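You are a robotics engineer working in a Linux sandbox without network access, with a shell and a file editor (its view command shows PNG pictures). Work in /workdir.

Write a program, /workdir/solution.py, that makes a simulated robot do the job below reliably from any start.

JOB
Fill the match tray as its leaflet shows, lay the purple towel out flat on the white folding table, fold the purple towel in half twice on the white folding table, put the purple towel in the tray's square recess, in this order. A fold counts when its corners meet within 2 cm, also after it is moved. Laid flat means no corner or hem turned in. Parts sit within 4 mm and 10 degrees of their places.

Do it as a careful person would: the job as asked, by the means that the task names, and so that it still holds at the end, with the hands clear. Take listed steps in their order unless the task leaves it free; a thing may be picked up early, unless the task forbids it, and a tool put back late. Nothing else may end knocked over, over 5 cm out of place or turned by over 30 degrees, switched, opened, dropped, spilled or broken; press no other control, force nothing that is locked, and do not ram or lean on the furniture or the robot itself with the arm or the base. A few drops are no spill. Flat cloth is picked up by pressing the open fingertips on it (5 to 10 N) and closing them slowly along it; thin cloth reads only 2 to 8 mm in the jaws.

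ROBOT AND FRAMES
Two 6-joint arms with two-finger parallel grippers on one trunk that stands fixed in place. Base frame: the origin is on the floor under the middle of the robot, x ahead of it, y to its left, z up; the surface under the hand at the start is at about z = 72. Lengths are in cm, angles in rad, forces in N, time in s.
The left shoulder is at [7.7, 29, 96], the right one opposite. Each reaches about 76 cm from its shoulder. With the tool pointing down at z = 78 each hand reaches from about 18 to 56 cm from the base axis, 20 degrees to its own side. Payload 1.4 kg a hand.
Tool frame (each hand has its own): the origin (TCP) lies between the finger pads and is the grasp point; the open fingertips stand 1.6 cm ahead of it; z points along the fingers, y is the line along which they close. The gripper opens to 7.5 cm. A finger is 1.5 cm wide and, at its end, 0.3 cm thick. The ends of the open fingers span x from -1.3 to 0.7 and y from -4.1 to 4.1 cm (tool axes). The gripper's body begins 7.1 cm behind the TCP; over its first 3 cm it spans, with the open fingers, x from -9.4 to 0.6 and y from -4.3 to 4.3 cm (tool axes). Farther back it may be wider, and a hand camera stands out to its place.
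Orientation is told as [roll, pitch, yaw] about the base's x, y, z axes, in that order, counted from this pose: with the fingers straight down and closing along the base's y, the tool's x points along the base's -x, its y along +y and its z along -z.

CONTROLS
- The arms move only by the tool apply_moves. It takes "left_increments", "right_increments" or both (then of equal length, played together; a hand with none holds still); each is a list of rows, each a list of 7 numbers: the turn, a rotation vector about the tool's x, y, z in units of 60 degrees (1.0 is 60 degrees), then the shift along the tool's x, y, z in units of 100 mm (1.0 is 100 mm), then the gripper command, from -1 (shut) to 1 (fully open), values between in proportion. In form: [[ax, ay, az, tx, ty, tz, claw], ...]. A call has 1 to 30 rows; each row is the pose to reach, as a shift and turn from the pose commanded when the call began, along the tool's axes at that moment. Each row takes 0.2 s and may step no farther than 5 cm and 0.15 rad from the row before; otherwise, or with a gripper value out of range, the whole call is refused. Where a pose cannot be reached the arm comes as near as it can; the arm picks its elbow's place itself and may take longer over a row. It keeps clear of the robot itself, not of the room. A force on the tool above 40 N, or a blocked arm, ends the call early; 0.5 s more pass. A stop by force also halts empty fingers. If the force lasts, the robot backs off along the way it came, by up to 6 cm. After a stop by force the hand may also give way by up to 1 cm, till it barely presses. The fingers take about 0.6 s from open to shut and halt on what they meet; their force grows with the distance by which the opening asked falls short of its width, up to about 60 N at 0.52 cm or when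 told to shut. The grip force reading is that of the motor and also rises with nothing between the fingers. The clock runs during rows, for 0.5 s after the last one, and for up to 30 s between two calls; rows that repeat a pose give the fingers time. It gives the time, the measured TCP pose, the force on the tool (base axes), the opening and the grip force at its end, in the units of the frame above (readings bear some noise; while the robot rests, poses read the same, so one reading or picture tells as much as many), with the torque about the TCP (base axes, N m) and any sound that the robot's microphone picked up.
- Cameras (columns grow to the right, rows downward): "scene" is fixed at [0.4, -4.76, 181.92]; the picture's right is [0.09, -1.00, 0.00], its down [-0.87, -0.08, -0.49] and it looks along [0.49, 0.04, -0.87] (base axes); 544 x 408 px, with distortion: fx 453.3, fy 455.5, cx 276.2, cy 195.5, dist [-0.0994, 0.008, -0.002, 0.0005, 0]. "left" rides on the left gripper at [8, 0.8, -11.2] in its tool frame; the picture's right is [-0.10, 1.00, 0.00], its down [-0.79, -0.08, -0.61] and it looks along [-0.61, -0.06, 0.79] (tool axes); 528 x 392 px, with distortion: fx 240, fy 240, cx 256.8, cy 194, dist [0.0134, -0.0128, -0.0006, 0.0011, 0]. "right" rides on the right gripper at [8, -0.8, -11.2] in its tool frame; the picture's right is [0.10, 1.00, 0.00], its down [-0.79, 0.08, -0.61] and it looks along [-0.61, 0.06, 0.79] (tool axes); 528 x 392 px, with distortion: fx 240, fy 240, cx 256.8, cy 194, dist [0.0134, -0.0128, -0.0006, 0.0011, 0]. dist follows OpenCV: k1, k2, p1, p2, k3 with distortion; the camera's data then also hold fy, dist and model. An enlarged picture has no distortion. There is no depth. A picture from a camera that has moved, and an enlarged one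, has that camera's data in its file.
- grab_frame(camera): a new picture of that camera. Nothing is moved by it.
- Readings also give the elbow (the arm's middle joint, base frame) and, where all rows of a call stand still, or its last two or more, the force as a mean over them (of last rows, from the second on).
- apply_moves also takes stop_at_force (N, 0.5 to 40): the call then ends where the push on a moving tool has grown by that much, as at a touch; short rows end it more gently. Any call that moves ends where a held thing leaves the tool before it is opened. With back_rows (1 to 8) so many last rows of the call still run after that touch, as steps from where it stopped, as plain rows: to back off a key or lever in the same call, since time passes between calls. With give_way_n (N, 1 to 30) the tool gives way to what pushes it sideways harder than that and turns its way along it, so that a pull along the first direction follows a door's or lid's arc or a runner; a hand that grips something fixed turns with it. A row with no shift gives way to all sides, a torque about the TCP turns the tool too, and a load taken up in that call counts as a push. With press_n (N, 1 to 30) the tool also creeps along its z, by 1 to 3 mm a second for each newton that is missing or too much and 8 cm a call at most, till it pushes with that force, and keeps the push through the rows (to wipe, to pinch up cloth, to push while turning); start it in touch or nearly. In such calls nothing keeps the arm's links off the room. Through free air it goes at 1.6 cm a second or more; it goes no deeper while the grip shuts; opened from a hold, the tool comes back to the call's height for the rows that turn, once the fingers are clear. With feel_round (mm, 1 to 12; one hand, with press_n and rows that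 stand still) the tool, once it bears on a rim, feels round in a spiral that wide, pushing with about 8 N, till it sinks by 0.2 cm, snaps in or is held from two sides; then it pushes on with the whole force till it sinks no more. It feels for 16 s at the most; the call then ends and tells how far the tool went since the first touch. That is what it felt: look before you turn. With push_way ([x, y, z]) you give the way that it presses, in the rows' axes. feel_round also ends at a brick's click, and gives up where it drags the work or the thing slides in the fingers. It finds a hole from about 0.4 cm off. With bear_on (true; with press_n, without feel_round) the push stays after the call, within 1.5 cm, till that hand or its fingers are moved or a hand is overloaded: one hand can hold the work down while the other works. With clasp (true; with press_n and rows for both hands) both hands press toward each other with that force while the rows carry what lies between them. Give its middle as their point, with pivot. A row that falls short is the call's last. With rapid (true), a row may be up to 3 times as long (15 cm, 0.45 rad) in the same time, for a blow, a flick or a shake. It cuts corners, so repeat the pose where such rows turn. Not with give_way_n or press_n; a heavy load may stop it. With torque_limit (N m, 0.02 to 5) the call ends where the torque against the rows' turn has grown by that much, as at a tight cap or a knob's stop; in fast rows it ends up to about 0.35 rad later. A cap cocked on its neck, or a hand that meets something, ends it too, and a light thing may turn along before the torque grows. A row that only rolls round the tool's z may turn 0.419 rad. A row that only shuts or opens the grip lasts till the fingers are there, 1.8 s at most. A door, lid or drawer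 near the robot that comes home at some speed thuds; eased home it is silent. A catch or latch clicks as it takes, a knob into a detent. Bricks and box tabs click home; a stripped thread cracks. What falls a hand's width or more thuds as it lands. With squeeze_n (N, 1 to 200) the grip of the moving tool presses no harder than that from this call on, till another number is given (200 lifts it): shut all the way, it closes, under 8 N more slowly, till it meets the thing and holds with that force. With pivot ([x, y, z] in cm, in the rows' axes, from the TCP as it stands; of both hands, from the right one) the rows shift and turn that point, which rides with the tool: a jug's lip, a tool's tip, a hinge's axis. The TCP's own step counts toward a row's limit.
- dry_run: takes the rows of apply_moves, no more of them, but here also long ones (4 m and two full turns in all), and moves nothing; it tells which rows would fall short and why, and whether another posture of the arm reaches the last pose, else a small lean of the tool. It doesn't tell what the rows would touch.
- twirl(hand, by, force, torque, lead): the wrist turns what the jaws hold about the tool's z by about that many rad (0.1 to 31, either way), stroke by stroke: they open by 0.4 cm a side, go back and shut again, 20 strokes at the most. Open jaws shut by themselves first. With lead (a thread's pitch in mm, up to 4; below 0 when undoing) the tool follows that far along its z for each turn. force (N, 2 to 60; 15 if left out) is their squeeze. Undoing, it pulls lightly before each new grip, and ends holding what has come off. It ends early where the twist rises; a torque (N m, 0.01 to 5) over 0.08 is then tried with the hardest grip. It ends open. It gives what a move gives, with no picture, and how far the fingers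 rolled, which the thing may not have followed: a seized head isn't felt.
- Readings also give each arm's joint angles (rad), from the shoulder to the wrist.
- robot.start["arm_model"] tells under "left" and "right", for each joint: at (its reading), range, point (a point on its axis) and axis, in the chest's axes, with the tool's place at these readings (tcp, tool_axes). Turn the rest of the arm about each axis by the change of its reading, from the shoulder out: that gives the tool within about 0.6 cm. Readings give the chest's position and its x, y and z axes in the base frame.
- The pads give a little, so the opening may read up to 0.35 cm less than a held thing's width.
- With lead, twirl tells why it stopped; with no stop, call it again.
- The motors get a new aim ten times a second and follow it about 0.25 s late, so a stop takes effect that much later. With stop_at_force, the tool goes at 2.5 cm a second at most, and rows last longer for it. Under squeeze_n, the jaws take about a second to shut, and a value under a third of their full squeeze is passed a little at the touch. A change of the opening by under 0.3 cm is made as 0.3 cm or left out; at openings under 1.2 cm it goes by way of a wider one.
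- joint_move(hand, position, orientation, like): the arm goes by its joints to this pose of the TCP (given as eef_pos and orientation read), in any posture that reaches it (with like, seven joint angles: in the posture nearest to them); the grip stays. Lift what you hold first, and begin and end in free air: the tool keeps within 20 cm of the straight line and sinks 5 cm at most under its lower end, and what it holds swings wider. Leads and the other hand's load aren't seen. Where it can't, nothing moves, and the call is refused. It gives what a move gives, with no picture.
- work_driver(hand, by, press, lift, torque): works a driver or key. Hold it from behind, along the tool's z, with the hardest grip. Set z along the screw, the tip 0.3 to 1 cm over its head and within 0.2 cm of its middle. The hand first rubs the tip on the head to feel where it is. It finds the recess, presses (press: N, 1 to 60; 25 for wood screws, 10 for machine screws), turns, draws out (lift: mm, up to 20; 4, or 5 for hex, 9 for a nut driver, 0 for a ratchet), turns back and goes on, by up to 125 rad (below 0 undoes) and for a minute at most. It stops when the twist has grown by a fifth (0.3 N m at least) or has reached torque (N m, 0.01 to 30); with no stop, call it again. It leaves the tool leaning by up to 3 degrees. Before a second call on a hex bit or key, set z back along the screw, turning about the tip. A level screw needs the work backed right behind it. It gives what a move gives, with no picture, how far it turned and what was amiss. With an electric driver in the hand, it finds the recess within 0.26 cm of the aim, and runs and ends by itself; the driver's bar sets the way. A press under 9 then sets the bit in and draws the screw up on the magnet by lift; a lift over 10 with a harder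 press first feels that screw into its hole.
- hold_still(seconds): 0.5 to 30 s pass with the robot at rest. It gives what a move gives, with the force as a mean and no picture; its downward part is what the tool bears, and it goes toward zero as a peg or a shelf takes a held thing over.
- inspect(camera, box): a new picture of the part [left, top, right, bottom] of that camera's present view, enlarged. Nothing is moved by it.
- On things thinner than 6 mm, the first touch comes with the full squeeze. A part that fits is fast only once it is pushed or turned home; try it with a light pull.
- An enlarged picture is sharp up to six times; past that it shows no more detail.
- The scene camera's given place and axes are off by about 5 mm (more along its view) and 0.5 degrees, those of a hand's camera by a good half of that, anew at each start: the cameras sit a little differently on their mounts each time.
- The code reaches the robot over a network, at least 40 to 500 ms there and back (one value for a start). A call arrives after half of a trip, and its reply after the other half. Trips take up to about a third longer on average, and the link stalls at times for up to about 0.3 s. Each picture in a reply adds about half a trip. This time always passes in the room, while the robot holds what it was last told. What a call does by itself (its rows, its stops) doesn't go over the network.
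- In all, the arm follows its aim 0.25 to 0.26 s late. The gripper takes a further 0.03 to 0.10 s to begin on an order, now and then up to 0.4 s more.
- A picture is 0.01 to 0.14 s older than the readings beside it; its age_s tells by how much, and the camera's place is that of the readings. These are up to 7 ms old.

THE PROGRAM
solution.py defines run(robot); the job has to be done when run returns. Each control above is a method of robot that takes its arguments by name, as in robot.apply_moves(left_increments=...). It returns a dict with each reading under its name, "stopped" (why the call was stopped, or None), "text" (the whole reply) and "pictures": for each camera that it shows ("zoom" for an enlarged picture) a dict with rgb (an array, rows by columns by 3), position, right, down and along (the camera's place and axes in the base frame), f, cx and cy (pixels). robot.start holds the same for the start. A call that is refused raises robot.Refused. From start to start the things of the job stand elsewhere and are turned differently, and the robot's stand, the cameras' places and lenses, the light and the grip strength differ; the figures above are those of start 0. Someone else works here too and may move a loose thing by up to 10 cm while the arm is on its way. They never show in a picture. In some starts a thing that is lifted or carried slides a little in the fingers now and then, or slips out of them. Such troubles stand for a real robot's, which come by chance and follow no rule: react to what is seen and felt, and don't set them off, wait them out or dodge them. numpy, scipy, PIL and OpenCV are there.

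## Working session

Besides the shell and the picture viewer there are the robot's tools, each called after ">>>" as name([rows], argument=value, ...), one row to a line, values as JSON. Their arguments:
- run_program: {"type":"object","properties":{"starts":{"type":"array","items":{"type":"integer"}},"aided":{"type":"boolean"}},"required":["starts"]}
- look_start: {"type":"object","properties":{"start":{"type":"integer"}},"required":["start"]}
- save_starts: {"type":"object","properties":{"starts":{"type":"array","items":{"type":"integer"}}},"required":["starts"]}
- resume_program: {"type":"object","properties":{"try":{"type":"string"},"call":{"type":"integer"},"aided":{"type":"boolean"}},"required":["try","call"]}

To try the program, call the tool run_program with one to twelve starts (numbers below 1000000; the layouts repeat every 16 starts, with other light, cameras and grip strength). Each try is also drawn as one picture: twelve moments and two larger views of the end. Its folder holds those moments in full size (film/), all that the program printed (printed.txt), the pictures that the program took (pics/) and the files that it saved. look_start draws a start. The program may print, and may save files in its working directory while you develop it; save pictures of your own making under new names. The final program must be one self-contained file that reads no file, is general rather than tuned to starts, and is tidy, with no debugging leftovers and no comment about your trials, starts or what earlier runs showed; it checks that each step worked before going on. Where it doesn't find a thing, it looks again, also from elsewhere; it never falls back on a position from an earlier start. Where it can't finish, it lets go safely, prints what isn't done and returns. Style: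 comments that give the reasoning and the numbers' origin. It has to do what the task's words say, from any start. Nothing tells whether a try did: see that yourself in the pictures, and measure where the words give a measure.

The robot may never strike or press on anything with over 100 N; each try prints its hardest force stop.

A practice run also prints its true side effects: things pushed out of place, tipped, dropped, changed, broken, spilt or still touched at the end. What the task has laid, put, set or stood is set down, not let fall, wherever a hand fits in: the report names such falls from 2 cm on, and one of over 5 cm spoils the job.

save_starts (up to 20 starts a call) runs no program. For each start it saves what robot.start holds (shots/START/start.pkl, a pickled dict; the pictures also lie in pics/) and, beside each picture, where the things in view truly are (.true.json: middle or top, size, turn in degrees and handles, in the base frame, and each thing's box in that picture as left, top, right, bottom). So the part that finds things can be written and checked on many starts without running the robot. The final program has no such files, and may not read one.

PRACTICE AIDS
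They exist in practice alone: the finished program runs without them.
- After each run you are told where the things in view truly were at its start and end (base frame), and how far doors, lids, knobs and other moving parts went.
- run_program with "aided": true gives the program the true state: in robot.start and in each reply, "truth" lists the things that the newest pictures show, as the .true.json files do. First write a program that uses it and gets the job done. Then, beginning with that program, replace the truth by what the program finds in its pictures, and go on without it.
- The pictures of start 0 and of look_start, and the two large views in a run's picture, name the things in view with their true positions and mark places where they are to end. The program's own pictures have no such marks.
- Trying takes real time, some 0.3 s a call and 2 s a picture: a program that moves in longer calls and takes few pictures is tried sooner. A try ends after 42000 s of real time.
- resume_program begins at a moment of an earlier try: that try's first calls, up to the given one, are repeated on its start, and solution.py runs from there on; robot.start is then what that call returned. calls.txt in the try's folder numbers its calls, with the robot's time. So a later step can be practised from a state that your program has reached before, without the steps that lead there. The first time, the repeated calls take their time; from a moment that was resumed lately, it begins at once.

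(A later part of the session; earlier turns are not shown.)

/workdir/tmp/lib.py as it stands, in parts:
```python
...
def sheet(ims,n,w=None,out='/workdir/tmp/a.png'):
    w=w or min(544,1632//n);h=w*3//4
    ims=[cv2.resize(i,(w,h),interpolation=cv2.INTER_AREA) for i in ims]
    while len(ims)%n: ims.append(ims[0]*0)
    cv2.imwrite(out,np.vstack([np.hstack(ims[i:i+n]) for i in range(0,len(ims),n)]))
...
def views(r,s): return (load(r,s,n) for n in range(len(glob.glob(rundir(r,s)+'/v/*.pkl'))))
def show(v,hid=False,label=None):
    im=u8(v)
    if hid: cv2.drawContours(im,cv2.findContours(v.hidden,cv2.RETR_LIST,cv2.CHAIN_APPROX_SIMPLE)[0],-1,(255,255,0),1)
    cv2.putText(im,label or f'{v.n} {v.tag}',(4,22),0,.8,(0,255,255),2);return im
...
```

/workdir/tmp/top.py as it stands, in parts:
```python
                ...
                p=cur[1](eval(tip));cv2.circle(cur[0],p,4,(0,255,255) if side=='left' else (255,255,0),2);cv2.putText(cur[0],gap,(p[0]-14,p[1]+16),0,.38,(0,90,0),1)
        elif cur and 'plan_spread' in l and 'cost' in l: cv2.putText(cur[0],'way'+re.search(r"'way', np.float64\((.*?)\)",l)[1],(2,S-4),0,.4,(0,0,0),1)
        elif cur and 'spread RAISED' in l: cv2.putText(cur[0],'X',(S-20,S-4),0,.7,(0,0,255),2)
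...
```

View /workdir/tmp/a.png

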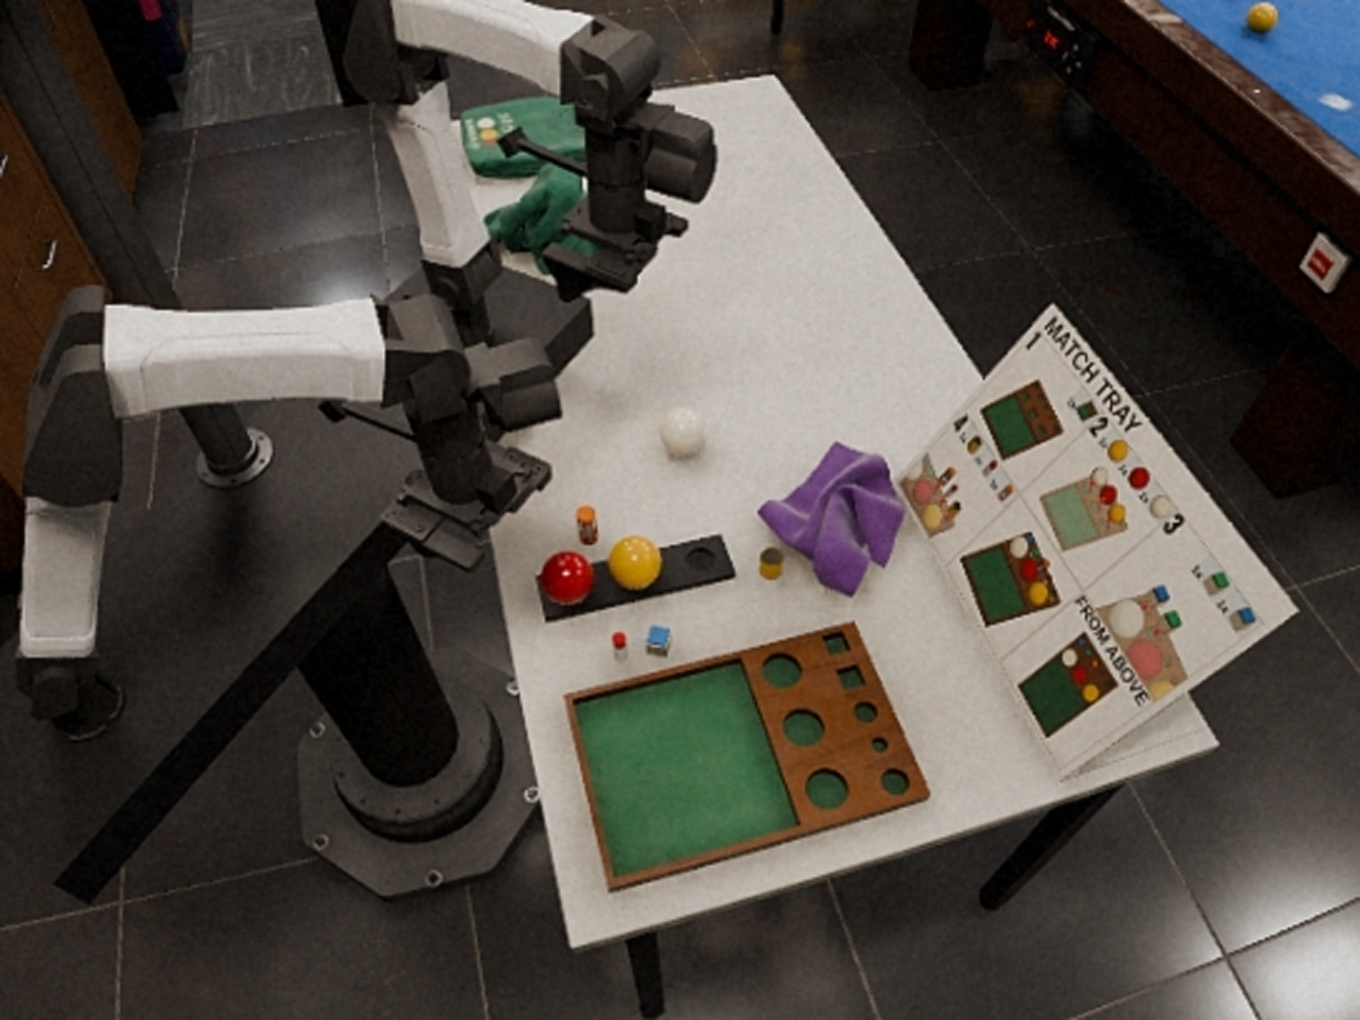

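```bash
cd /workdir && cat src/50_fill.py
```

```text
# ------------------------------------------------------------------------------------- what stands on the table

# The robot's own shelf, measured in side views, and the 7 mm that the robot keeps from it.
SHELF = np.array([[-9.0, -46.0, 80.8], [16.7, 46.0, 88.9]])
LEAFLET = 28.0      # the leaflet's foot lies this far along the tray from its middle, and it leans away from there


@functools.cache
def gripper_points(arm, opening):
    """Points all over the outside of the fingers, the gripper's body, the wrist and the camera, in the tool's axes."""
    points = []
    for z in np.arange(TIP, FINGER[-1, 0], -0.75):
        low, high, thick = (np.interp(-z, -FINGER[:, 0], FINGER[:, i]) for i in (1, 2, 3))
        points += [(x, sign * (opening / 2 + y), z) for x in np.linspace(low, high, 2 + int((high - low) / 1.5))
                   for y in (0, thick) for sign in (-1, 1)]
    points += itertools.product(np.linspace(-9.4, 0.7, 5), np.linspace(-5, 5, 5), (-6.5, -9.0))
    points += [(-4.4 + 3.6 * d[0], 3.6 * d[1], z) for d in ring(np.zeros(3), 1, 8)[0] for z in (-12, -16, -20)]
    points += [(x, 0, -11.8) for x in (1, 3, 5)]
    points += itertools.product((7.2, 10.4), np.sign(arm.eye[1]) * 0.8 + np.array([-1.6, 1.6]), (-10.5, -13.7))
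    return np.array(points)


def outside_box(points, low, high):
    return np.linalg.norm(np.maximum(np.maximum(low - points, points - high), 0), axis=-1)


class Table:
    """The tray, the parts and the towel, as last seen."""

    def __init__(self, rig, tray):
        self.rig, self.tray, self.first_tray = rig, tray, tray
        self.parts = [Part(name) for name in KINDS]
        self.towel = np.zeros((0, 2))
        self.chart = self.room = None

    def holds(self, place):
        """Whether a place is in front of the robot and of the leaflet, not far from the tray and within reach."""
        u, v, _ = self.first_tray.local(place)
        return (place[0] > 12 and u < LEAFLET and abs(v) < 62
                and min(norm((place - shoulder)[:2]) for shoulder in SHOULDER.values()) < 72)

    def covered(self, view, parts, margin=0.25):
        """Where the robot or one of these parts covers a picture."""
        mask = view.hidden.copy()
        for part in parts:
            if part.centre is not None:
                mask |= hull_mask(view, part.contour(view, part.centre, part.axes), margin)
        return mask

    def note(self, view):
        """Takes in where a picture shows the parts that are not in the tray yet."""
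        corners = self.tray.corners()
        tray = hull_mask(view, np.r_[corners, corners - 1.8 * UP], 0.7)
        for part in sorted(self.parts, key=lambda part: not (part.ball and part.colour)):
            if part.seated:
                continue
            # A sliver of a ball has the colour of the pick or the shaper; wood and felt have those of three parts.
            others = [other for other in self.parts if other is not part and (other.seated or other.ball and other.colour)]
            blocked = self.covered(view, others, 0.5)
            if part.name in ('green chalk', 'timer', 'shaper'):
                blocked |= tray
            for likeness, centre, axes in sorted(part.sightings(view, blocked), key=lambda seen: -seen[0]):
                if likeness > 0.45 and self.holds(centre) and all(norm(centre - no) > 1.5 for no in part.refuted):
                    same = part.centre is not None and norm(centre - part.centre) < 3
                    if likeness > min(part.likeness - 0.1 * same, 0.7):
                        part.centre, part.axes, part.likeness = centre, axes, likeness
                    break

    def overview(self):
        """Parks the arms and takes in the table from the scene camera, with the towel and the bare ground."""
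        rig = self.rig
        area = np.array([self.tray.point(u, v, TABLE) for u in (-20, LEAFLET) for v in (10, 52)])
        rig.park(*rig.arms.values(), clear=area)
        whole = rig.look()
        self.chart, self.room = bare_table(whole)
        self.towel = self.chart.xy[::3, ::3][self.chart.draw(whole, purple(whole), TABLE + 1.5)[::3, ::3] > 0.5]
        self.note(rig.look(None, area, 2.0))
        return whole

    def search(self, wanted):
        """Looks from one place after another until all the wanted parts have been seen clearly."""
        def found():
            return all(part.likeness > 0.6 for part in wanted)

        whole = self.overview()
        if not found():
            self.note(whole)
        for u, v in (-9, 25), (10, 25), (-9, 43), (12, 43), (-5, 0), (10, 0), (0, 62):
            views = self.views_of(self.tray.point(u, v, TABLE))
            while not found() and (view := next(views, None)):
                self.note(view)

    @staticmethod
    def lookout(arm, target, distance):
        """The pose, as upright as the arm allows, from which a hand's camera shows a place; or None."""
        poses = (vantage(arm, target, heading(target - SHOULDER[arm.side]) + turn * DEG, tilt * DEG, distance)
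                 for turn in (0, 30, -30) for tilt in (0, 8, 15, 25, 35, -10))
        return next(((p, R) for p, R in poses if arm.slack(p, R) > 0.1 and p[0] > 22 and p[2] > 84
                     and (p + R @ arm.eye)[2] > 94), None)

    def views_of(self, target, distance=34, margin=None):
        """Yields a picture of a place from each hand that can get one, the nearer arm first."""
        for arm in sorted(self.rig.arms.values(), key=lambda arm: norm(target - SHOULDER[arm.side])):
            pose = self.lookout(arm, target, distance)
            if pose:
                self.rig.go(arm, *pose, OPEN)
                yield self.rig.look(arm, margin and [target], margin)

    def clearance(self, points, skip=None, ground=True):
        """How near some points come to the parts (but skip), the shelf, the leaflet and, with ground, tray and table."""
        u, v, z = self.first_tray.local(points).T
        gaps = [outside_box(points, *SHELF), np.maximum(LEAFLET + 0.6 * (z - TABLE) - u, abs(v - 10) - 24)]
        if ground:
            half = np.array([*TRAY_HALF, 0])
            gaps += [z - TABLE - 0.3, outside_box(self.tray.local(points), -half, half + TRAY_TOP * UP)]
        for part in self.parts:
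            if part is not skip and part.centre is not None:
                own = (points - part.centre) @ part.axes
                if part.ball:
                    gaps.append(np.linalg.norm(own, axis=1) - BALL)
                else:
                    beside = np.hypot(own[:, 0], own[:, 1]) - part.half * (1.3 if part.square else 1)
                    gaps.append(np.hypot(np.maximum(beside, 0), np.maximum(abs(own[:, 2]) - part.height / 2, 0)))
        return min(gap.min() for gap in gaps)

    def measure_tray(self, view, carried=(), reaches=(0.6, 0.35, 0.2, 0.12)):
        """Fits the tray in a hand's picture, leaving out what the parts hide. Returns the fitted view, or None."""
        view = copy.copy(view)
        view.hidden = self.covered(view, [part for part in self.parts if part.seated] + list(carried), 0.35)
        fitted, quality = self.tray.fit(view, 0.006, 0.4, reaches)
        return fitted if quality > 0.55 else None

    def update_tray(self, arm, carried=()):
        """Finds the tray again from above, also if it has been moved; the parts in it go along."""
        for attempt in range(3):
            view = self.rig.look(arm)
            fitted = self.measure_tray(view, carried, (1.0, 0.6, 0.35, 0.2))
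            tray = self.tray.as_seen(view, fitted) if fitted else Tray.spot(self.rig.look() if attempt else view, self.tray)
            if tray:
                self.tray = tray
                for part in self.parts:
                    if part.seated:
                        part.centre, part.axes = part.seat(tray), tray.axes
            if fitted:
                return
        raise Trouble('the tray could not be found again')


# ---------------------------------------------------------------------------------------------- filling the tray

TILTS = (-38, -30, -20, -10, 0, 8, 15, 22, 28, 34)    # degrees
LEAN = 14 * DEG     # a part goes into its pocket leaning so, which puts its low edge 4 to 8 mm ahead of the high one
SQUEEZE = 30.0      # N; some ten times a ball's weight, and gentle enough for the chalk's card box


def width_in(part, axes, R):
    """How wide a part is between the jaws."""
    return 2 * part.half * (abs(R[:, 1] @ axes[:, :2]).sum() if part.square else 1)


def jaws_for(part, axes, R):
    """The opening that takes a part in with 8 mm to spare on each side."""
    return min(OPEN, width_in(part, axes, R) + 1.6)


def hand_for(part, centre, R):
    """Where the TCP must be to hold an upright part or a ball with its middle there."""
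    if part.ball:
        return centre - R @ [-0.3, 0, 0.5]
    # The fingertips take the top 1.2 to 2.2 cm only, so that they stay above the tray when the part is down in it.
    depth = min(part.height - 2.05, 1.6)
    return centre + (part.height / 2 - depth) * UP - R @ [0, 0, 1.2]


def hover_for(part, R):
    """The step from a grasp up to where the hand waits and looks, with the fingertips 2 cm over the part."""
    return (6.5 if part.ball else 4.0) * way_up(R)


def best_lean(table, arm, part, seat, R, body):
    """The side toward which a held part can best lean as it enters its pocket, as (room, slack, direction).

    It leans along the jaws, where its place in the hand is least well known; chalk leans onto a corner.
    """
    options, foot = [], at(seat, TRAY_FLOOR)
    for turn in (45, -45, 135, -135) if part.square else (0, 180):
        low = toward(hand_yaw(R) + turn * DEG)
        lean, p = rot(LEAN * np.cross(UP, low)), hand_for(part, seat, R)
        options.append((table.clearance(at(seat, TRAY_TOP - 0.4) + (p + body @ R.T - foot) @ lean.T, part, False),
                        arm.slack(at(seat, TRAY_TOP) + lean @ (p - foot), lean @ R), low))
    return max(options, key=lambda option: min(option[0], 1.1, 6 * option[1] - 0.1) + 0.3 * R[:, 2] @ option[2])


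def attitudes(part, centre, axes, askew):
    """The hand's axes that could hold a part, as (extra cost, tilt, axes). With askew, chalk is taken by its edges too."""
    for turn, tilt in itertools.product(range(0, 360, 15), TILTS):
        R = attitude(heading(axes[:, 0]) + turn * DEG, tilt * DEG)
        if not part.square or turn % 90 == 0:
            yield 0.0, tilt, R
        elif askew:
            yield 1.5, tilt, R
        if part.ball and centre[0] < 26 and tilt in (-20, 0, 15, 28):
            for lean in 15, 27, 39:     # a ball near the shelf is also taken with the hand leaning out
                yield lean / 80, tilt, rot([0, lean * DEG, 0]) @ R


def stances(table, arm, part, centre, axes, seating=False, askew=False):
    """The ways in which an arm can hold a part at a place, as (cost, tilt, axes of the hand), the best first."""
    radial, result = heading(centre - SHOULDER[arm.side]), []
    for cost, tilt, R in attitudes(part, centre, axes, askew):
        p, hover = hand_for(part, centre, R), hover_for(part, R)
        slack = min(arm.slack(p, R), arm.slack(p + hover, R))
        if slack < 0.04:
            continue
        shape = gripper_points(arm, round(jaws_for(part, axes, R) - 0.7 * seating, 1))
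        body = p + shape @ R.T
        room = min(table.clearance(body, part, not seating), table.clearance(np.r_[body + hover / 2, body + hover], part))
        if seating and not part.ball:
            room, slack = map(min, (room, slack), best_lean(table, arm, part, centre, R, shape))
        if room < 0.25 or slack < 0.04:
            continue
        sight = np.linspace(centre, p + R @ arm.eye + (0 if seating else hover), 12)[2:]
        towel = np.linalg.norm(table.towel[:, None] - body[shape[:, 2] > 0, :2], axis=-1).min(initial=9)
        result.append((cost + 0.035 * abs(tilt - 10) + 0.08 * seating * max(0, tilt - 20) + 0.25 * abs(wrap(heading(-R[:, 0]) - radial))
                       + 4 * max(0, 0.3 - slack) + 2 * max(0, 1.1 - room) + 0.4 * max(0, 2.5 - towel)
                       + 0.6 * max(0, 1.3 - table.clearance(sight, part, False)), tilt, R))
    return sorted(result, key=lambda stance: stance[0])


def best_move(table, part, start, goal, seating):
    """The cheapest way to carry a part from start to goal, each (middle, axes).

    An upright part must keep its lean in the jaws, so the hand needs the same tilt at both ends.
    Returns (cost, arm, axes of the hand at the start, axes of the hand at the goal), or None.
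    """
    options = []
    for arm in table.rig.arms.values():
        puts = stances(table, arm, part, *goal, seating)
        takes = stances(table, arm, part, *start, askew=not seating) if puts else []
        for tilt in TILTS:
            take = next((stance for stance in takes if stance[1] == tilt), None)
            put = next((stance for stance in puts if part.ball or stance[1] == tilt), None)
            if take and put:
                options.append((take[0] + put[0], arm, take[2], put[2]))
    return min(options, key=lambda option: option[0], default=None)


def free_places(table, part):
    """Places on the bare table where a part could stand, those on its way to its seat first."""
    seat = part.seat(table.tray)
    places = [at(xy, TABLE + part.height / 2) for xy in table.chart.xy[::6, ::6][table.room[::6, ::6] > 3.5]]
    places = [place for place in places if table.holds(place) and place[0] > 27 and table.tray.local(place)[1] > 15
              and table.clearance(place[None], part, False) > 5]
    return sorted(places, key=lambda place: max(norm(place - seat), norm(place - part.centre)) + place[0] / 2)


def plan(table, part):
    """How to take a part to its seat, or else to a free place from which that can be done.

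    Returns (cost, arm, axes of the hand at the start, axes of the hand at the goal, the free place or None), or None.
    """
    start, seat = (part.centre, part.axes), (part.seat(table.tray), table.tray.axes)
    direct = best_move(table, part, start, seat, True)
    options = [(*direct, None)] if direct else []
    if direct and (direct[0] < 3.5 or part.ball):
        return options[0]
    for place in free_places(table, part)[:24:4]:
        goal = place, rot([0, 0, heading(place - SHOULDER['right'])])
        first = best_move(table, part, start, goal, False)
        onward = first and best_move(table, part, goal, seat, True)
        if onward:
            options.append((first[0] + onward[0] + 1, *first[1:], place))
        if len(options) >= 3:
            break
    return min(options, key=lambda option: option[0], default=None)


def close_look(table, arm, part):
    """Measures a part twice from the hand that hovers over it. Returns whether it lies still, where it was expected."""
    def fit(view, guess):
        level = TABLE + part.height / 2
        centre, axes, quality = part.fit(view, at(guess, level), part.axes, [1, 1, 0.4 if part.ball else 0.25],
                                         [0, 0, 0.3 * part.square], (0.9, 0.5, 0.25, 0.12))
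        # A ball may lie 7 mm higher, on its rest. The others' height is better known than their size tells it.
        return centre if part.ball else view.on_plane(view.project(centre), level), axes, quality

    expected, part.likeness = part.centre, 0.0
    whole = table.rig.look(arm)
    table.note(whole)
    if norm((part.centre - expected)[:2]) > 1.8:
        return False
    first = fit(whole, part.centre)[0]
    near = table.rig.look(arm, [first], part.height / 2 + 2.0)
    centre, axes, quality = fit(near, first)
    if quality < 0.45 and not (part.ball or part.square):   # a standing part fits by half or more, a fallen one by a third
        *pose, better = part.fallen(near)
        if better > max(0.3, quality + 0.1):
            (part.centre, part.axes), part.likeness = pose, 0.9
            return False
    if quality < (0.25 if part.likeness > 0.45 else 0.5):
        part.refuted.append(expected)
        part.centre, part.likeness = None, 0.0
        return False
    part.centre, part.axes, part.likeness = centre, axes, 0.9
    return norm((centre - first)[:2]) < 0.8


def take_part(table, arm, part, R):
    """Picks a part up. Returns its pose in the tool's axes, or None if it has to be looked for again."""
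    rig, hover, opening, before = table.rig, hover_for(part, R), jaws_for(part, part.axes, R), part.axes
    if rig.go(arm, hand_for(part, part.centre, R) + hover, R, opening) or not close_look(table, arm, part):
        return None
    if part.square:
        turn = wrap(heading(part.axes[:, 0]) - heading(before[:, 0]), math.pi / 2)
        if abs(turn) > 12 * DEG:
            return None
        R = rot([0, 0, turn]) @ R
    p = hand_for(part, part.centre, R)
    if rig.move({arm: arm.path((p + 0.7 * hover, R), (p, R), step=1.3, rows=2)}):
        return None
    rig.settle(arm, p, R)
    p, R, _ = arm.pose
    hold = (part.centre - p) @ R * [1, 0, 1], R.T @ part.axes
    rig.grip({arm: 0.0}, 2, squeeze_n=SQUEEZE)
    if not holding(arm, part) or rig.move({arm: arm.path((p + 0.4 * hover, R), step=1.0)}) or not holding(arm, part):
        let_go(rig, arm, opening, hover)
        return None
    return hold


def holding(arm, part):
    """Whether the jaws are as far apart as the part is wide; the pads give by up to 3.5 mm."""
    return 2 * part.half - 0.5 < arm.gap < 2 * part.half * (1.42 if part.square else 1) + 0.3


def let_go(rig, arm, opening, step):
    rig.grip({arm: opening})
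    p, R, _ = arm.pose
    rig.move({arm: arm.path((p + step, R), step=1.6)})
    rig.renew(arm)


def upright(part, hold, R, axes):
    """The tool's axes, turned a little so that the held part stands upright and, if square, square to these axes."""
    if part.ball:
        return R
    R = rot(np.cross(R @ hold[1][:, 2], UP)) @ R
    if part.square:
        R = rot([0, 0, wrap(heading(axes[:, 0]) - heading(R @ hold[1][:, 0]), math.pi / 2)]) @ R
    return R


def sight_seat(table, arm, part, hold):
    """Where a held part's pocket is, as this hand sees it in one enlarged picture: its mouth and its axes."""
    mouth = at(part.seat(table.tray), TRAY_TOP)
    p, R, _ = arm.pose
    part.centre, part.axes = p + R @ hold[0], R @ hold[1]
    view = table.rig.look(arm, [mouth, part.centre], 5.0)
    fitted = table.measure_tray(view, [part]) or view
    # The part too was placed by where its ray met a level plane, so an error in the hand's height cancels.
    return view.on_plane(fitted.project(mouth), TRAY_TOP), view.R @ fitted.R.T @ table.tray.axes


def seat_ball(table, arm, part, hold, R):
    """Lowers a ball into its hole, where it has 2 cm of room and centres itself. Returns whether it got there."""
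    p = part.seat(table.tray) - R @ hold[0]
    return not table.rig.move({arm: arm.path((p + 2 * UP, R), step=2.0) + glide((p + 2 * UP, R, 0), (p, R, 0), 0.5)})


def seat_in_pocket(table, arm, part, hold, R, miss):
    """Puts a held part into its pocket; miss (cm) shifts the first touch. Returns whether it reached the floor.

    A pocket is only 1 mm wider on each side, less than the joints' friction lets the arm aim. So the part leans, dips
    its low edge in well clear of the wall, is pushed against that wall, which lines it up, and is righted as it sinks.
    The pushes are 2 to 4 N: more than the joints' friction, less than what would slide the tray.
    """
    rig = table.rig
    mouth, axes = at(part.seat(table.tray), TRAY_TOP), table.tray.axes
    low = best_lean(table, arm, part, part.seat(table.tray), R, gripper_points(arm, arm.gap + 0.9))[2]
    aside, foot = np.cross(UP, low), hold[0] - part.height / 2 * hold[1][:, 2]
    start = (miss[0] - 0.65) * low + miss[1] * aside

    def pose(place, lean):
        """The tool's pose with the middle of the part's foot at that place."""
        leaning = rot(lean * aside) @ upright(part, hold, R, axes)
        return place - leaning @ foot, leaning

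    def where():
        return arm.pose[0] + arm.pose[1] @ foot

    def push(step, lean, *forces):
        """Moves the foot on by a step, if nothing holds it, with these forces (toward the low side, aside, down)."""
        goal = pose(where() + step, lean)
        rig.move({arm: arm.path(*[arm.pushing(*goal, np.array([low, aside, -UP]).T @ force) for force in forces],
                                step=0.6, rows=2)}, touching=True)
        return where()[2] - TRAY_TOP

    if rig.move({arm: arm.path(pose(mouth + start + 1.5 * UP, LEAN), step=1.6, rows=2)}):
        return False
    mouth, axes = sight_seat(table, arm, part, hold)
    rig.move({arm: arm.path(pose(mouth + start + 0.8 * UP, LEAN), pose(mouth + start + 0.1 * UP, LEAN), step=0.4, rows=2)},
             touching=True)
    touch = where()[2] - TRAY_TOP
    for _ in range(3):
        before, touch = touch, push(-0.1 * UP, LEAN, (0, 0, 1.5))
        if touch > before - 0.2:
            break
    push(0.5 * low, LEAN, (1.0, 0, 2.5), (2.5, 0, 2.5))
    if (where() - mouth) @ low < 0:     # friction has held it short of the wall
        push(0.3 * low, LEAN, (3.5, 0, 1.5))
    push(0.2 * low, LEAN, (2.5, 2, 2.5), (2.5, -2, 2.5), (2.5, 0, 2.5))
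    if norm((where() - mouth)[:2]) > 1.1:
        return False
    height = push(-0.3 * UP, 0.0, (1.5, 0, 3))
    for _ in range(3):
        before = height
        if height > TRAY_FLOOR - TRAY_TOP + 0.15:
            height = push(-0.2 * UP, 0.0, (0, 2, 3.5), (-2, 0, 3.5), (0, -2, 3.5), (2, 0, 3.5), (0, 0, 4))
        if height > before - 0.15:
            break
    # The floor is 1.4 cm under the rim. A part that has slid in the jaws still shows that drop after its first touch;
    # but so does one that has turned in them, and a picture has to tell which it is.
    seated = height < -0.9 or height < touch - 1.05 and check_seated(table, rig.look(arm, [mouth], 6.0), part)
    if seated:
        push(0 * UP, 0.0, (0, 0, 1))
    return seated


def check_seated(table, view, part):
    """Whether a picture shows a part in its seat. In a pocket, a part that leans or stands proud shows its top elsewhere."""
    part.centre, part.axes = part.seat(table.tray), table.tray.axes
    fitted = table.measure_tray(view, [part]) or view
    fitted.hidden = view.hidden
    if part.ball:
        centre, _, quality = part.fit(fitted, part.centre, part.axes, [0.5, 0.5, 0.05], [0, 0, 0], (0.5, 0.3, 0.15))
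        part.seated = quality > 0.35 and norm((centre - part.centre)[:2]) < 0.6
    else:
        half, _, height, _ = part.prisms[0]
        top = at(part.centre, TRAY_FLOOR + height)
        rim = oblong(top, (half, half), 0.25, table.tray.yaw) if part.square else ring(top, half, 36)
        shift, quality = fit_edges(lambda x: (fitted, [rim[0] + at(x, 0), *rim[1:]]), np.zeros(2), np.full(2, 0.3),
                                   (0.25, 0.15, 0.1), lambda inner, outer, _: np.linalg.norm(inner - outer, axis=-1))
        coloured = sample(part.tint(view), fitted.project(ring(top, 0.7 * half, 12)[0])).mean() > 0.5
        part.seated = coloured and quality > 0.33 and norm(shift) < 0.35
    return part.seated


def set_down(table, arm, part, hold, centre, R):
    """Stands a held part on the table."""
    rig = table.rig
    R = upright(part, hold, R, R @ hold[1])
    p = centre - R @ hold[0]
    rig.go(arm, p + 2 * UP, R)
    rig.move({arm: arm.path((p - 0.1 * UP, R), step=0.5)}, touching=True)
    part.centre, part.axes = arm.pose[0] + arm.pose[1] @ hold[0], rot([0, 0, heading(R @ hold[1][:, 0])])
    let_go(rig, arm, min(OPEN, arm.gap + 1.4), hover_for(part, R))


def plan_standing(table, part):
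    """How to stand a fallen part up again: (arm, the hand's pose to take it, its pose to set it down), or None.

    The hand takes it across, near its top, and tilts as far as the table allows at both ends, by 80 degrees or more.
    Where no arm can do that, the part is first laid down with its top toward the robot.
    """
    def roomy(arm, p, R):
        shape = gripper_points(arm, 2 * part.half + 1.6)
        body = p + shape @ R.T
        return (min(arm.slack(p, R), arm.slack(p + hover_for(part, R), R)) > 0.03
                and min(table.clearance(body, part, False), table.clearance(body[shape[:, 2] < -4], part) - 0.5) > 0.4)

    # Each move is the hand's tilt before and after, in degrees, and whether it heads for the part's top (1) or foot.
    moves = (45, -39, -1), (-30, 50, 1), (8, 8, 1), (8, 8, -1), (22, 22, 1), (22, 22, -1)
    tops = (part.axes[:, 2], -part.axes[:, 2])[:1 + (part.name == 'timer')]    # the timer may stand on either end
    places = sorted(free_places(table, part)[:120], key=lambda place: -min(7, sample(table.room, table.chart.pixels(place))))
    for (tilt, after, sense), arm, top in itertools.product(moves, table.rig.arms.values(), tops):
        R = attitude(heading(sense * top), tilt * DEG)
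        p = at(part.centre + (part.height / 2 - 1.3) * top, TABLE + 0.1) - R @ pad(R)
        for place, turn in itertools.product(places[::3] if roomy(arm, p, R) else [], range(0, 360, 15)):
            last = attitude(turn * DEG, after * DEG)
            goal = (at(place, part.centre[2]) if tilt == after else place) - last @ R.T @ (part.centre - p)
            if (tilt != after or sense * math.cos(turn * DEG) < -0.2) and roomy(arm, goal, last):
                return arm, (p, R), (goal, last)
    return None


def stand_up(table, part, arm, take, put):
    """Carries out such a plan. Fingers and part touch the table lightly, which also rights the part by the last degrees."""
    def visit(p, R, opening):
        hover = hover_for(part, R)
        rig.move({arm: arm.path((p + 0.3 * hover, R), step=1.3)})
        rig.settle(arm, p + 0.3 * hover, R)
        rig.move({arm: arm.path((p, R), arm.pushing(p, R, -1.5 * UP), step=0.4, rows=2)}, touching=True)
        rig.grip({arm: opening}, 2, squeeze_n=SQUEEZE)
        rig.move({arm: arm.path((p + hover, R), step=1.0)}, touching=True)

    rig, wide = table.rig, 2 * part.half + 1.6
    if not rig.go(arm, take[0] + hover_for(part, take[1]), take[1], wide):
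        visit(*take, 0.0)
        rig.go(arm, put[0] + hover_for(part, put[1]), put[1])
        if holding(arm, part):
            visit(*put, wide)
    part.centre, part.likeness = None, 0.0


def fetch(table, part):
    """One attempt to bring a part nearer to its seat. Returns False if there is none to make."""
    for _ in range(2):
        if part.centre is None:
            table.search([part])
        if part.centre is None:
            part.refuted.clear()
    if part.centre is None:
        return False
    if part.axes[2, 2] < 0.5:
        move = plan_standing(table, part)
        if move:
            stand_up(table, part, *move)
    elif move := plan(table, part):
        carry_part(table, part, *move[1:])
    return bool(move)


def carry_part(table, part, arm, R_take, R_put, place):
    """Picks a part up and seats it or, given a place, stands it there. One that won't go in is put back."""
    rig = table.rig
    hold = take_part(table, arm, part, R_take)
    if hold is None:
        return
    if place is not None:
        set_down(table, arm, part, hold, place, R_put)
        return
    origin = part.centre
    try:
        for miss in (0, 0), (-0.5, 0.25), (0.45, -0.25), (0, 0):
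            rig.go(arm, at(hand_for(part, part.seat(table.tray), R_put), 85.0), R_put)
            if not holding(arm, part):
                break
            p, R, _ = arm.pose
            part.centre, part.axes = p + R @ hold[0], R @ hold[1]
            table.update_tray(arm, [part])
            if seat_ball(table, arm, part, hold, R_put) if part.ball else seat_in_pocket(table, arm, part, hold, R_put, miss):
                let_go(rig, arm, min(OPEN, arm.gap + 1.0), 1.2 * hover_for(part, R_put))
                seat = part.seat(table.tray)
                for view in itertools.chain([rig.look(arm, [seat], 6.0)], table.views_of(seat, 30, 12)):
                    if check_seated(table, view, part):
                        break
                break
    finally:
        if arm.opening == 0 and holding(arm, part):
            set_down(table, arm, part, hold, origin, R_take)
        elif not part.seated:
            part.centre, part.likeness = None, 0.0


def fill_tray(table):
    """Goes through the leaflet's steps. Within a step, a part that its neighbour shuts in waits for that neighbour."""
    table.search(table.parts)
    for step in table.parts[:3], table.parts[3:5], table.parts[5:]:
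        for _ in range(5 * len(step)):
            if not any(fetch(table, part) for part in step if not part.seated):
                break
        for part in step:
            if not part.seated:
                raise Trouble(f'the {part.name} is not in its place')
```

```bash
cd /workdir && for s in 117 119 121; do grep -B26 "unfold True" runs/026_start$s/dev.txt | grep -E "pinch|found_by|follow" | sed 's/array//g' | cut -c19-200; done; echo; grep -E "pinch" runs/043_start135/dev.txt | tail -16 | cut -c19-200;  grep -E "unfold" runs/026_start117/dev.txt; python3 - <<'E'
exec(open('/workdir/tmp/lib.py').read())
vs=[]
for s in (117,119,121):
    for v in views(26,s):
        if v.tag.startswith('unfold'): vs+= [v]
sheet([show(v) for v in vs],3)
E
```

```text
found_by left [27.47 21.02 72.45] [0.1  0.01 0.  ] to true [ 0.13 -0.03  0.05]
found_by right [28.56 -4.89 72.45] [-0.17 -0.55  0.  ] to true [ 0.42  0.64 -0.15]
       pinch l inner 3.14 z 1.47 outer -0.76 z 1.51 gap 3.90 F [-0.1 -0.1  1. ]
       pinch r inner 3.25 z 1.64 outer -0.68 z 1.64 gap 4.00 F [-0.1  0.2 -0.1]
       pinch l inner 3.03 z 0.50 outer -0.87 z 0.56 gap 3.90 F [-0.2  0.7  1.5]
       pinch r inner 3.29 z 0.61 outer -0.65 z 0.61 gap 4.00 F [1.  0.4 0.7]
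       pinch l inner 2.70 z -0.07 outer -1.20 z -0.01 gap 3.90 F [-0.5 -0.5  6.2]
       pinch r inner 3.19 z -0.04 outer -0.75 z -0.05 gap 4.00 F [-0.5 -1.5  9.2]
       pinch l inner 2.22 z -0.08 outer 1.68 z -0.06 gap 0.54 F [-3.02  0.    8.92]
       pinch r inner 2.45 z -0.01 outer 2.01 z 0.00 gap 0.45 F [-2.69 -1.13  8.55]
pinch [('left', (-88, 18), 'gap', 0.54, 'tip', ([29.67, 16.24, 72.38]), 'bite', ([ 2.85, -4.63,  0.  ])), ('right', (-258, 31), 'gap', 0.45, 'tip', ([30.46, -0.41, 72.44]), 'bite', (
follow 4 [('l', ([31.72, 16.21, 75.32]), 'off', ([-0.01, -0.07,  0.08]), 0.54), ('r', ([32.84,  0.01, 75.54]), 'off', ([0.31, 0.29, 0.23]), 0.45)]
follow 22 [('l', ([50.66, 16.5 , 72.98]), 'off', ([ 0.34, -0.16,  0.68]), 0.54), ('r', ([51.38,  1.56, 73.42]), 'off', ([0.22, 0.72, 1.12]), 0.42)]
found_by left [28.44 22.64 72.45] [-0.24 -0.05  0.  ] to true [0.3  0.   0.95]
found_by right [27.   -3.43 72.45] [-0.68  0.28  0.  ] to true [0.18 0.54 0.85]
       pinch l inner 3.56 z 1.63 outer -0.34 z 1.60 gap 3.90 F [-0.3 -0.2 -0.1]
       pinch r inner 3.32 z 1.69 outer -0.72 z 1.70 gap 4.04 F [0.2 0.1 1. ]
       pinch l inner 3.47 z 0.61 outer -0.43 z 0.59 gap 3.90 F [0.2 0.2 0.2]
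       pinch r inner 3.32 z 0.65 outer -0.72 z 0.65 gap 4.04 F [-0.8  0.1  1.3]
       pinch l inner 3.23 z -0.05 outer -0.67 z -0.06 gap 3.90 F [ 2.  -1.2  2.8]
       pinch r inner 3.20 z -0.11 outer -0.84 z -0.11 gap 4.04 F [-0.1 -1.1  9.5]
       pinch l inner 2.23 z -0.11 outer 1.58 z -0.08 gap 0.65 F [-2.4  -0.76  5.99]
       pinch r inner 2.49 z -0.10 outer 2.07 z -0.09 gap 0.42 F [-2.14 -1.53  8.81]
pinch [('left', (-94, 10), 'gap', 0.65, 'tip', ([29.77, 17.56, 72.36]), 'bite', ([ 2.88, -5.25,  0.  ])), ('right', (86, 31), 'gap', 0.42, 'tip', ([28.94,  1.79, 72.36]), 'bite', ([3
follow 4 [('l', ([31.77, 17.45, 75.12]), 'off', ([-0.09,  0.05, -0.15]), 0.62), ('r', ([30.97,  1.81, 75.29]), 'off', ([-0.07,  0.18, -0.  ]), 0.42)]
follow 22 [('l', ([50.81, 15.89, 73.15]), 'off', ([ 0.15, -0.1 ,  0.85]), 0.62), ('r', ([49.89,  0.43, 72.71]), 'off', ([-0.14,  0.23,  0.41]), 0.4)]
found_by left [30.86 31.54 72.45] [-0.42 -0.08  0.  ] to true [-0.04 -0.17 -0.15]
found_by right [27.45  5.88 72.45] [-0.54 -0.15  0.  ] to true [ 0.2   0.07 -0.15]
       pinch l inner 3.25 z 1.57 outer -0.64 z 1.57 gap 3.89 F [-0.1 -0.3  1. ]
       pinch r inner 3.16 z 1.54 outer -0.87 z 1.57 gap 4.03 F [ 0.4 -0.3  0.7]
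       pinch l inner 3.22 z 0.63 outer -0.67 z 0.64 gap 3.89 F [1.2 1.6 1.4]
       pinch r inner 3.20 z 0.50 outer -0.83 z 0.52 gap 4.03 F [0.  0.2 0.4]
       pinch l inner 3.07 z -0.03 outer -0.82 z -0.01 gap 3.89 F [0.5 1.  6.8]
       pinch r inner 3.14 z -0.15 outer -0.89 z -0.14 gap 4.03 F [-0.8 -1.  11.2]
       pinch l inner 2.37 z -0.05 outer 1.88 z -0.03 gap 0.49 F [-1.23  0.4   7.41]
       pinch r inner 2.77 z -0.14 outer 1.91 z -0.13 gap 0.86 F [-2.56 -1.81  8.4 ]
pinch [('left', (-98, 18), 'gap', 0.49, 'tip', ([31.83, 26.24, 72.41]), 'bite', ([ 2.33, -5.29,  0.  ])), ('right', (82, 31), 'gap', 0.86, 'tip', ([29.92, 10.21, 72.31]), 'bite', ([3
follow 4 [('l', ([33.99, 25.93, 75.35]), 'off', ([ 0.07, -0.  ,  0.01]), 0.49), ('r', ([31.92, 10.08, 75.13]), 'off', ([-0.08,  0.13, -0.09]), 0.79)]
follow 22 [('l', ([52.47, 23.32, 73.2 ]), 'off', ([-0.26,  0.09,  0.9 ]), 0.49), ('r', ([50.67,  8.19, 73.21]), 'off', ([-0.  ,  0.56,  0.91]), 0.79)]

       pinch r inner 2.27 z 0.25 outer 1.94 z 0.25 gap 0.33 F [ 1.46 -0.65  9.43]
pinch [('left', (-88, 25), 'gap', 0.44, 'tip', array([50.43, 15.34, 72.04]), 'bite', array([-2.91, -4.89,  0.  ])), ('right', (47, 25), 'gap', 0.33, 'tip', array([52.73, -1.34, 72.25
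       pinch l inner 2.58 z 1.79 outer -0.71 z 1.80 gap 3.29 F [ 0.   0.4 -0.1]
       pinch r inner 2.42 z 1.82 outer -0.84 z 1.85 gap 3.26 F [-0.2 -0.2  0.2]
       pinch l inner 2.69 z 0.79 outer -0.60 z 0.79 gap 3.29 F [-0.2 -0.7  0.3]
       pinch r inner 2.56 z 0.71 outer -0.70 z 0.73 gap 3.26 F [-0.1  0.6  0.2]
       pinch l inner 3.06 z -0.05 outer -0.23 z -0.09 gap 3.29 F [-0.2  0.7  9.7]
       pinch r inner 2.74 z 0.09 outer -0.52 z 0.10 gap 3.26 F [-0.5 -1.5 11.4]
       pinch l inner 2.49 z 0.06 outer 2.05 z 0.06 gap 0.44 F [1.35 0.   6.31]
       pinch r inner 2.14 z 0.23 outer 1.73 z 0.24 gap 0.41 F [ 2.   -0.51  8.41]
pinch [('left', (-95, 25), 'gap', 0.44, 'tip', array([50.86, 15.92, 72.06]), 'bite', array([-3.51, -4.61,  0.  ])), ('right', (85, 25), 'gap', 0.41, 'tip', array([49.78,  1.52, 72.23
       pinch l inner 3.62 z 2.21 outer -0.38 z 1.79 gap 4.03 F [ 0.5 -0.2  0.7]
       pinch l inner 3.59 z 1.17 outer -0.41 z 0.71 gap 4.03 F [-1.5  0.9  0.6]
       pinch l inner 3.84 z 0.22 outer -0.16 z -0.25 gap 4.03 F [-0.5  1.4  7.5]
       pinch l inner 3.58 z 0.33 outer 2.83 z 0.14 gap 0.78 F [ 0.38 -2.12  6.46]
pinch [('left', (-5, 10), 'gap', 0.78, 'tip', array([32.07,  0.  , 72.24]), 'bite', array([6.14, 3.35, 0.  ]))]
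[ 569.6 2513 p87] unfold True
```

View /workdir/tmp/a.png

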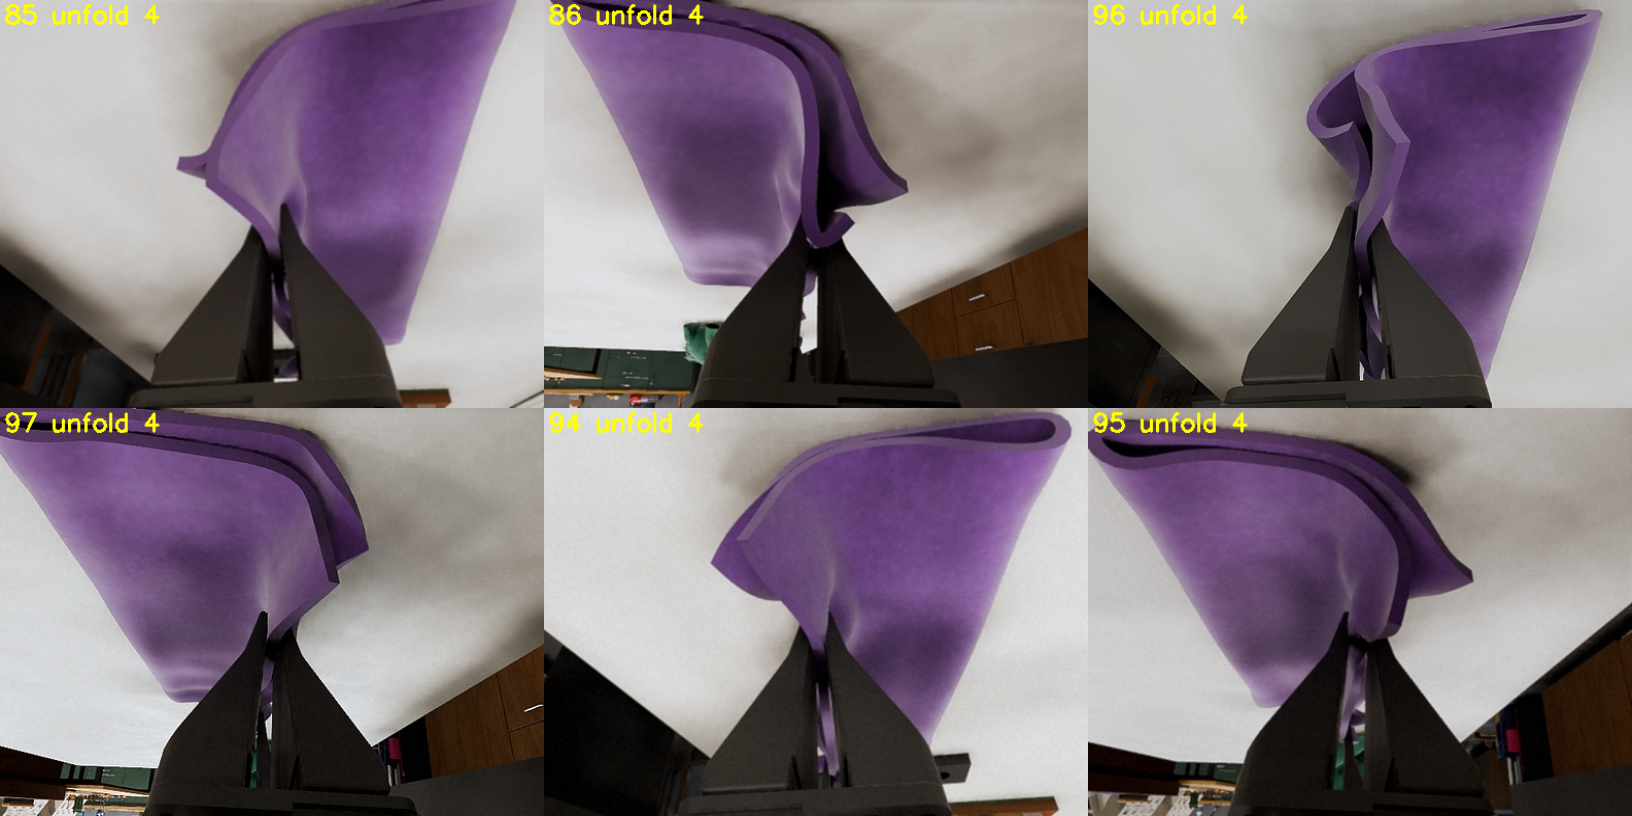

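```bash
cd /workdir && python3 tmp/top.py 043 8 131 143 137 135 2>&1 | tail -3; grep -E "RAISED|STOP|plan_spread.*cost|found_by|\] pinch" runs/043_start143/dev.txt | sed 's/array//g; s/np.float64//g' | cut -c1-230 | head -70
```

```text
[ 376.4 1265 p63] plan_spread [(2, ([62.77,  3.79]))] ['cost', 2.5, 'way', (-1.0), [('left', (-1, 41), (70, 25))]]
[ 380.5 1274 p64] found_by left [62.77  3.79 72.  ] [0.83 0.39 0.  ] to true [-1.01  0.12  0.8 ]
[ 389.8 1321 p64] pinch [('left', (-1, 41), 'gap', 0.39, 'tip', ([62.21,  0.97, 72.39]), 'bite', ([-2.03, -3.61,  0.  ]))]
[ 425.4 1452 p69] plan_spread [(2, ([53.36, 17.15])), (1, ([45.75, -2.03]))] ['cost', 1.2, 'way', (1.0), [('left', (-112, 18), (-90, 18)), ('right', (68, 31), (90, 31))]]
[ 443.0 1486 p70] found_by left [53.36 17.15 72.  ] [ 0.03 -0.5   0.  ] to true [-0.09  0.05  0.6 ]
[ 443.0 1488 p71] found_by right [45.75 -2.03 72.  ] [-0.12  0.05  0.  ] to true [-0.43 -2.53  0.9 ]
[ 453.2 1551 p71] pinch [('left', (-112, 18), 'gap', 0.37, 'tip', ([49.46, 12.84, 72.33]), 'bite', ([-4.53, -3.43,  0.  ])), ('right', (68, 31), 'gap', 0.44, 'tip', ([44.05, -1.03, 72.47]), 'bite', ([-2.39,  0.98,  0.  ]))]
[ 503.6 1812 p76] plan_spread [(2, ([27.37, 21.86])), (2, ([36.58,  2.09]))] ['cost', 2.2, 'way', (-1.0), [('left', (87, -7), (90, -15)), ('right', (8, 2), (-30, 2))]]
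[ 520.2 1845 p77] found_by left [27.37 21.86 72.  ] [ 0.06 -0.35  0.  ] to true [-0.14  0.1   0.7 ]
[ 520.2 1846 p78] found_by right [36.58  2.09 72.  ] [-0.15 -0.29  0.  ] to true [ 0.18 -0.2   0.4 ]
[ 530.2 1920 p78] pinch [('left', (87, -7), 'gap', 0.52, 'tip', ([29.31, 17.92, 72.22]), 'bite', ([ 2.25, -3.48,  0.  ])), ('right', (8, 2), 'gap', 0.35, 'tip', ([34.65,  4.81, 72.64]), 'bite', ([-1.8 ,  3.76,  0.  ]))]
[ 542.0 2018 p79] STOPPED stopped in row 3 (right hand): the held thing left the tool; the commanded pose is now the measured one
[ 542.0 2018 p79] PLAY STOP stopped in row 3 (right hand): the held thing left the tool; the commanded pose is now the measured one [('left', ([59.84, 17.61, 98.6 ]), ([60.42, 18.28, 98.06])), ('right', ([60.17, -1.15, 99.14]), ([
[ 542.0 2018 p79] follow RAISED Mishap()
[ 542.0 2018 p79] spread RAISED Mishap()
[ 580.8 2154 p83] plan_spread [(2, ([36.76, 11.41])), (2, ([59.3 , 19.83]))] ['cost', 3.7, 'way', (1.0), [('left', (-5, 10), (70, 2)), ('right', (31, 41), (90, 41))]]
[ 596.8 2192 p83] PLAY STOP fell short [('left', ([54.64, 19.17, 86.02]), ([54.53, 18.82, 78.93])), ('right', ([38.29, 13.61, 84.69]), ([38.17, 13.44, 79.17]))]
[ 596.8 2192 p83] approach RAISED Mishap()
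[ 596.8 2192 p83] pinch RAISED Mishap()
[ 596.8 2192 p83] spread RAISED Mishap()
[ 628.5 2272 p87] plan_spread [(2, ([36.76, 11.31])), (2, ([59.42, 19.76]))] ['cost', 2.9, 'way', (1.0), [('left', (-15, 10), (50, 10)), ('right', (31, 31), (90, 36))]]
[ 649.9 2321 p88] found_by left [59.42 19.76 72.  ] [ 0.62 -1.35  0.  ] to true [-1.73 -0.11  1.3 ]
[ 649.9 2322 p89] found_by right [36.76 11.31 72.  ] [-0.28 -0.43  0.  ] to true [-0.28  4.32  1.2 ]
[ 660.0 2448 p89] pinch [('left', (-15, 10), 'gap', 0.25, 'tip', ([55.18, 18.59, 72.6 ]), 'bite', ([-4.82,  0.91,  0.  ])), ('right', (31, 31), 'gap', 0.52, 'tip', ([38.42, 14.29, 72.38]), 'bite', ([1.39, 4.09, 0.  ]))]
[ 662.9 2482 p89] follow RAISED Mishap()
[ 662.9 2482 p89] spread RAISED Mishap()
[ 671.4 2524 p89] PLAY STOP fell short [('left', ([55.52, 21.39, 82.78]), ([55.52, 21.9 , 86.3 ])), ('right', ([ 36.16, -55.4 ,  90.39]), ([ 38.3 , -54.72,  94.72]))]
[ 691.9 2578 p93] plan_spread [(2, ([58.71, 18.71]))] ['cost', 5.5, 'way', (-1.0), [('left', (17, 10), (-90, 10))]]
[ 704.7 2605 p94] found_by left [58.71 18.71 72.  ] [ 0.97 -1.06  0.  ] to true [-0.98  0.36  0.6 ]
[ 714.5 2689 p94] pinch [('left', (17, 10), 'gap', 0.38, 'tip', ([54.09, 18.25, 72.58]), 'bite', ([-6.07,  1.31,  0.  ]))]
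[ 757.0 2882 p99] plan_spread [(2, ([37.52, 12.93]))] ['cost', -1.0, 'way', (1.0), [('right', (2, 25), (45, 25))]]
[ 766.6 2901 p100] found_by right [37.52 12.93 72.  ] [ 0.16 -0.51  0.  ] to true [-0.38 -0.32  0.8 ]
[ 776.2 2969 p100] pinch [('right', (2, 25), 'gap', 0.39, 'tip', ([37.37, 14.77, 72.32]), 'bite', ([-0.3 ,  2.95,  0.  ]))]
[ 816.9 3109 p105] plan_spread [(2, ([30.38,  4.11])), (2, ([51.82, -3.04]))] ['cost', 0.7, 'way', (-1.0), [('left', (9, 10), (-90, 10)), ('right', (37, 18), (-45, 2))]]
[ 831.5 3145 p106] found_by left [30.38  4.11 72.  ] [-0.01 -1.1   0.  ] to true [2.73 5.   1.1 ]
[ 831.5 3147 p107] found_by right [51.82 -3.04 72.  ] [ 0.42 -0.05  0.  ] to true [-0.44 -0.41  0.5 ]
[ 842.2 3275 p107] pinch [('left', (9, 10), 'gap', 0.43, 'tip', ([33.08,  5.35, 72.4 ]), 'bite', ([2.57, 3.31, 0.  ])), ('right', (37, 18), 'gap', 0.5, 'tip', ([50.97, -1.27, 72.46]), 'bite', ([-1.66,  2.15,  0.  ]))]
[ 894.6 3609 p112] plan_spread [(2, ([26.93, -0.84])), (2, ([47.08, 11.5 ]))] ['cost', 3.1, 'way', (1.0), [('left', (-128, 25), (-80, 25)), ('right', (-66, 10), (65, 25))]]
[ 914.1 3666 p113] found_by left [47.08 11.5  72.  ] [0.49 0.15 0.  ] to true [-0.07 -0.35  0.4 ]
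[ 914.1 3668 p114] found_by right [26.93 -0.84 72.  ] None to true None
[ 914.1 3668 p114] pinch RAISED Mishap()
[ 914.1 3668 p114] spread RAISED Mishap()
[ 945.4 3757 p118] plan_spread [(2, ([28.91, 22.91])), (2, ([26.92, -0.89]))] ['cost', 0.2, 'way', (-1.0), [('left', (-99, 10), (-90, 10)), ('right', (83, 18), (-225, 18))]]
[ 963.7 3805 p119] found_by left [28.91 22.91 72.  ] [-0.24  0.08  0.  ] to true [ 3.53 -5.4   0.3 ]
[ 963.7 3807 p120] found_by right [26.92 -0.89 72.  ] [-0.23  0.47  0.  ] to true [ 0.11 -0.28  0.3 ]
[ 974.1 3910 p120] pinch [('left', (-99, 10), 'gap', 0.43, 'tip', ([29.92, 19.87, 72.38]), 'bite', ([ 2.12, -3.32,  0.  ])), ('right', (83, 18), 'gap', 0.42, 'tip', ([28.92, -0.45, 72.45]), 'bite', ([ 2.76, -0.12,  0.  ]))]
[1017.0 4209 p124] plan_spread [(2, ([48.66,  7.88])), (2, ([28.37, 22.09]))] ['cost', 0.9, 'way', (1.0), [('left', (9, 10), (-90, 10)), ('right', (68, 25), (45, 31))]]
[1032.1 4253 p125] found_by left [28.37 22.09 72.  ] [0.12 0.14 0.  ] to true [ 4.01 -5.23  0.3 ]
[1032.1 4254 p126] found_by right [48.66  7.88 72.  ] [0.49 0.36 0.  ] to true [-0.05 -0.44  0.4 ]
[1043.0 4336 p126] pinch [('left', (9, 10), 'gap', 0.36, 'tip', ([31.61, 20.74, 72.39]), 'bite', ([ 3.25, -2.18,  0.  ])), ('right', (68, 25), 'gap', 0.21, 'tip', ([47.04,  8.8 , 72.27]), 'bite', ([-2.68,  0.72,  0.  ]))]
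```

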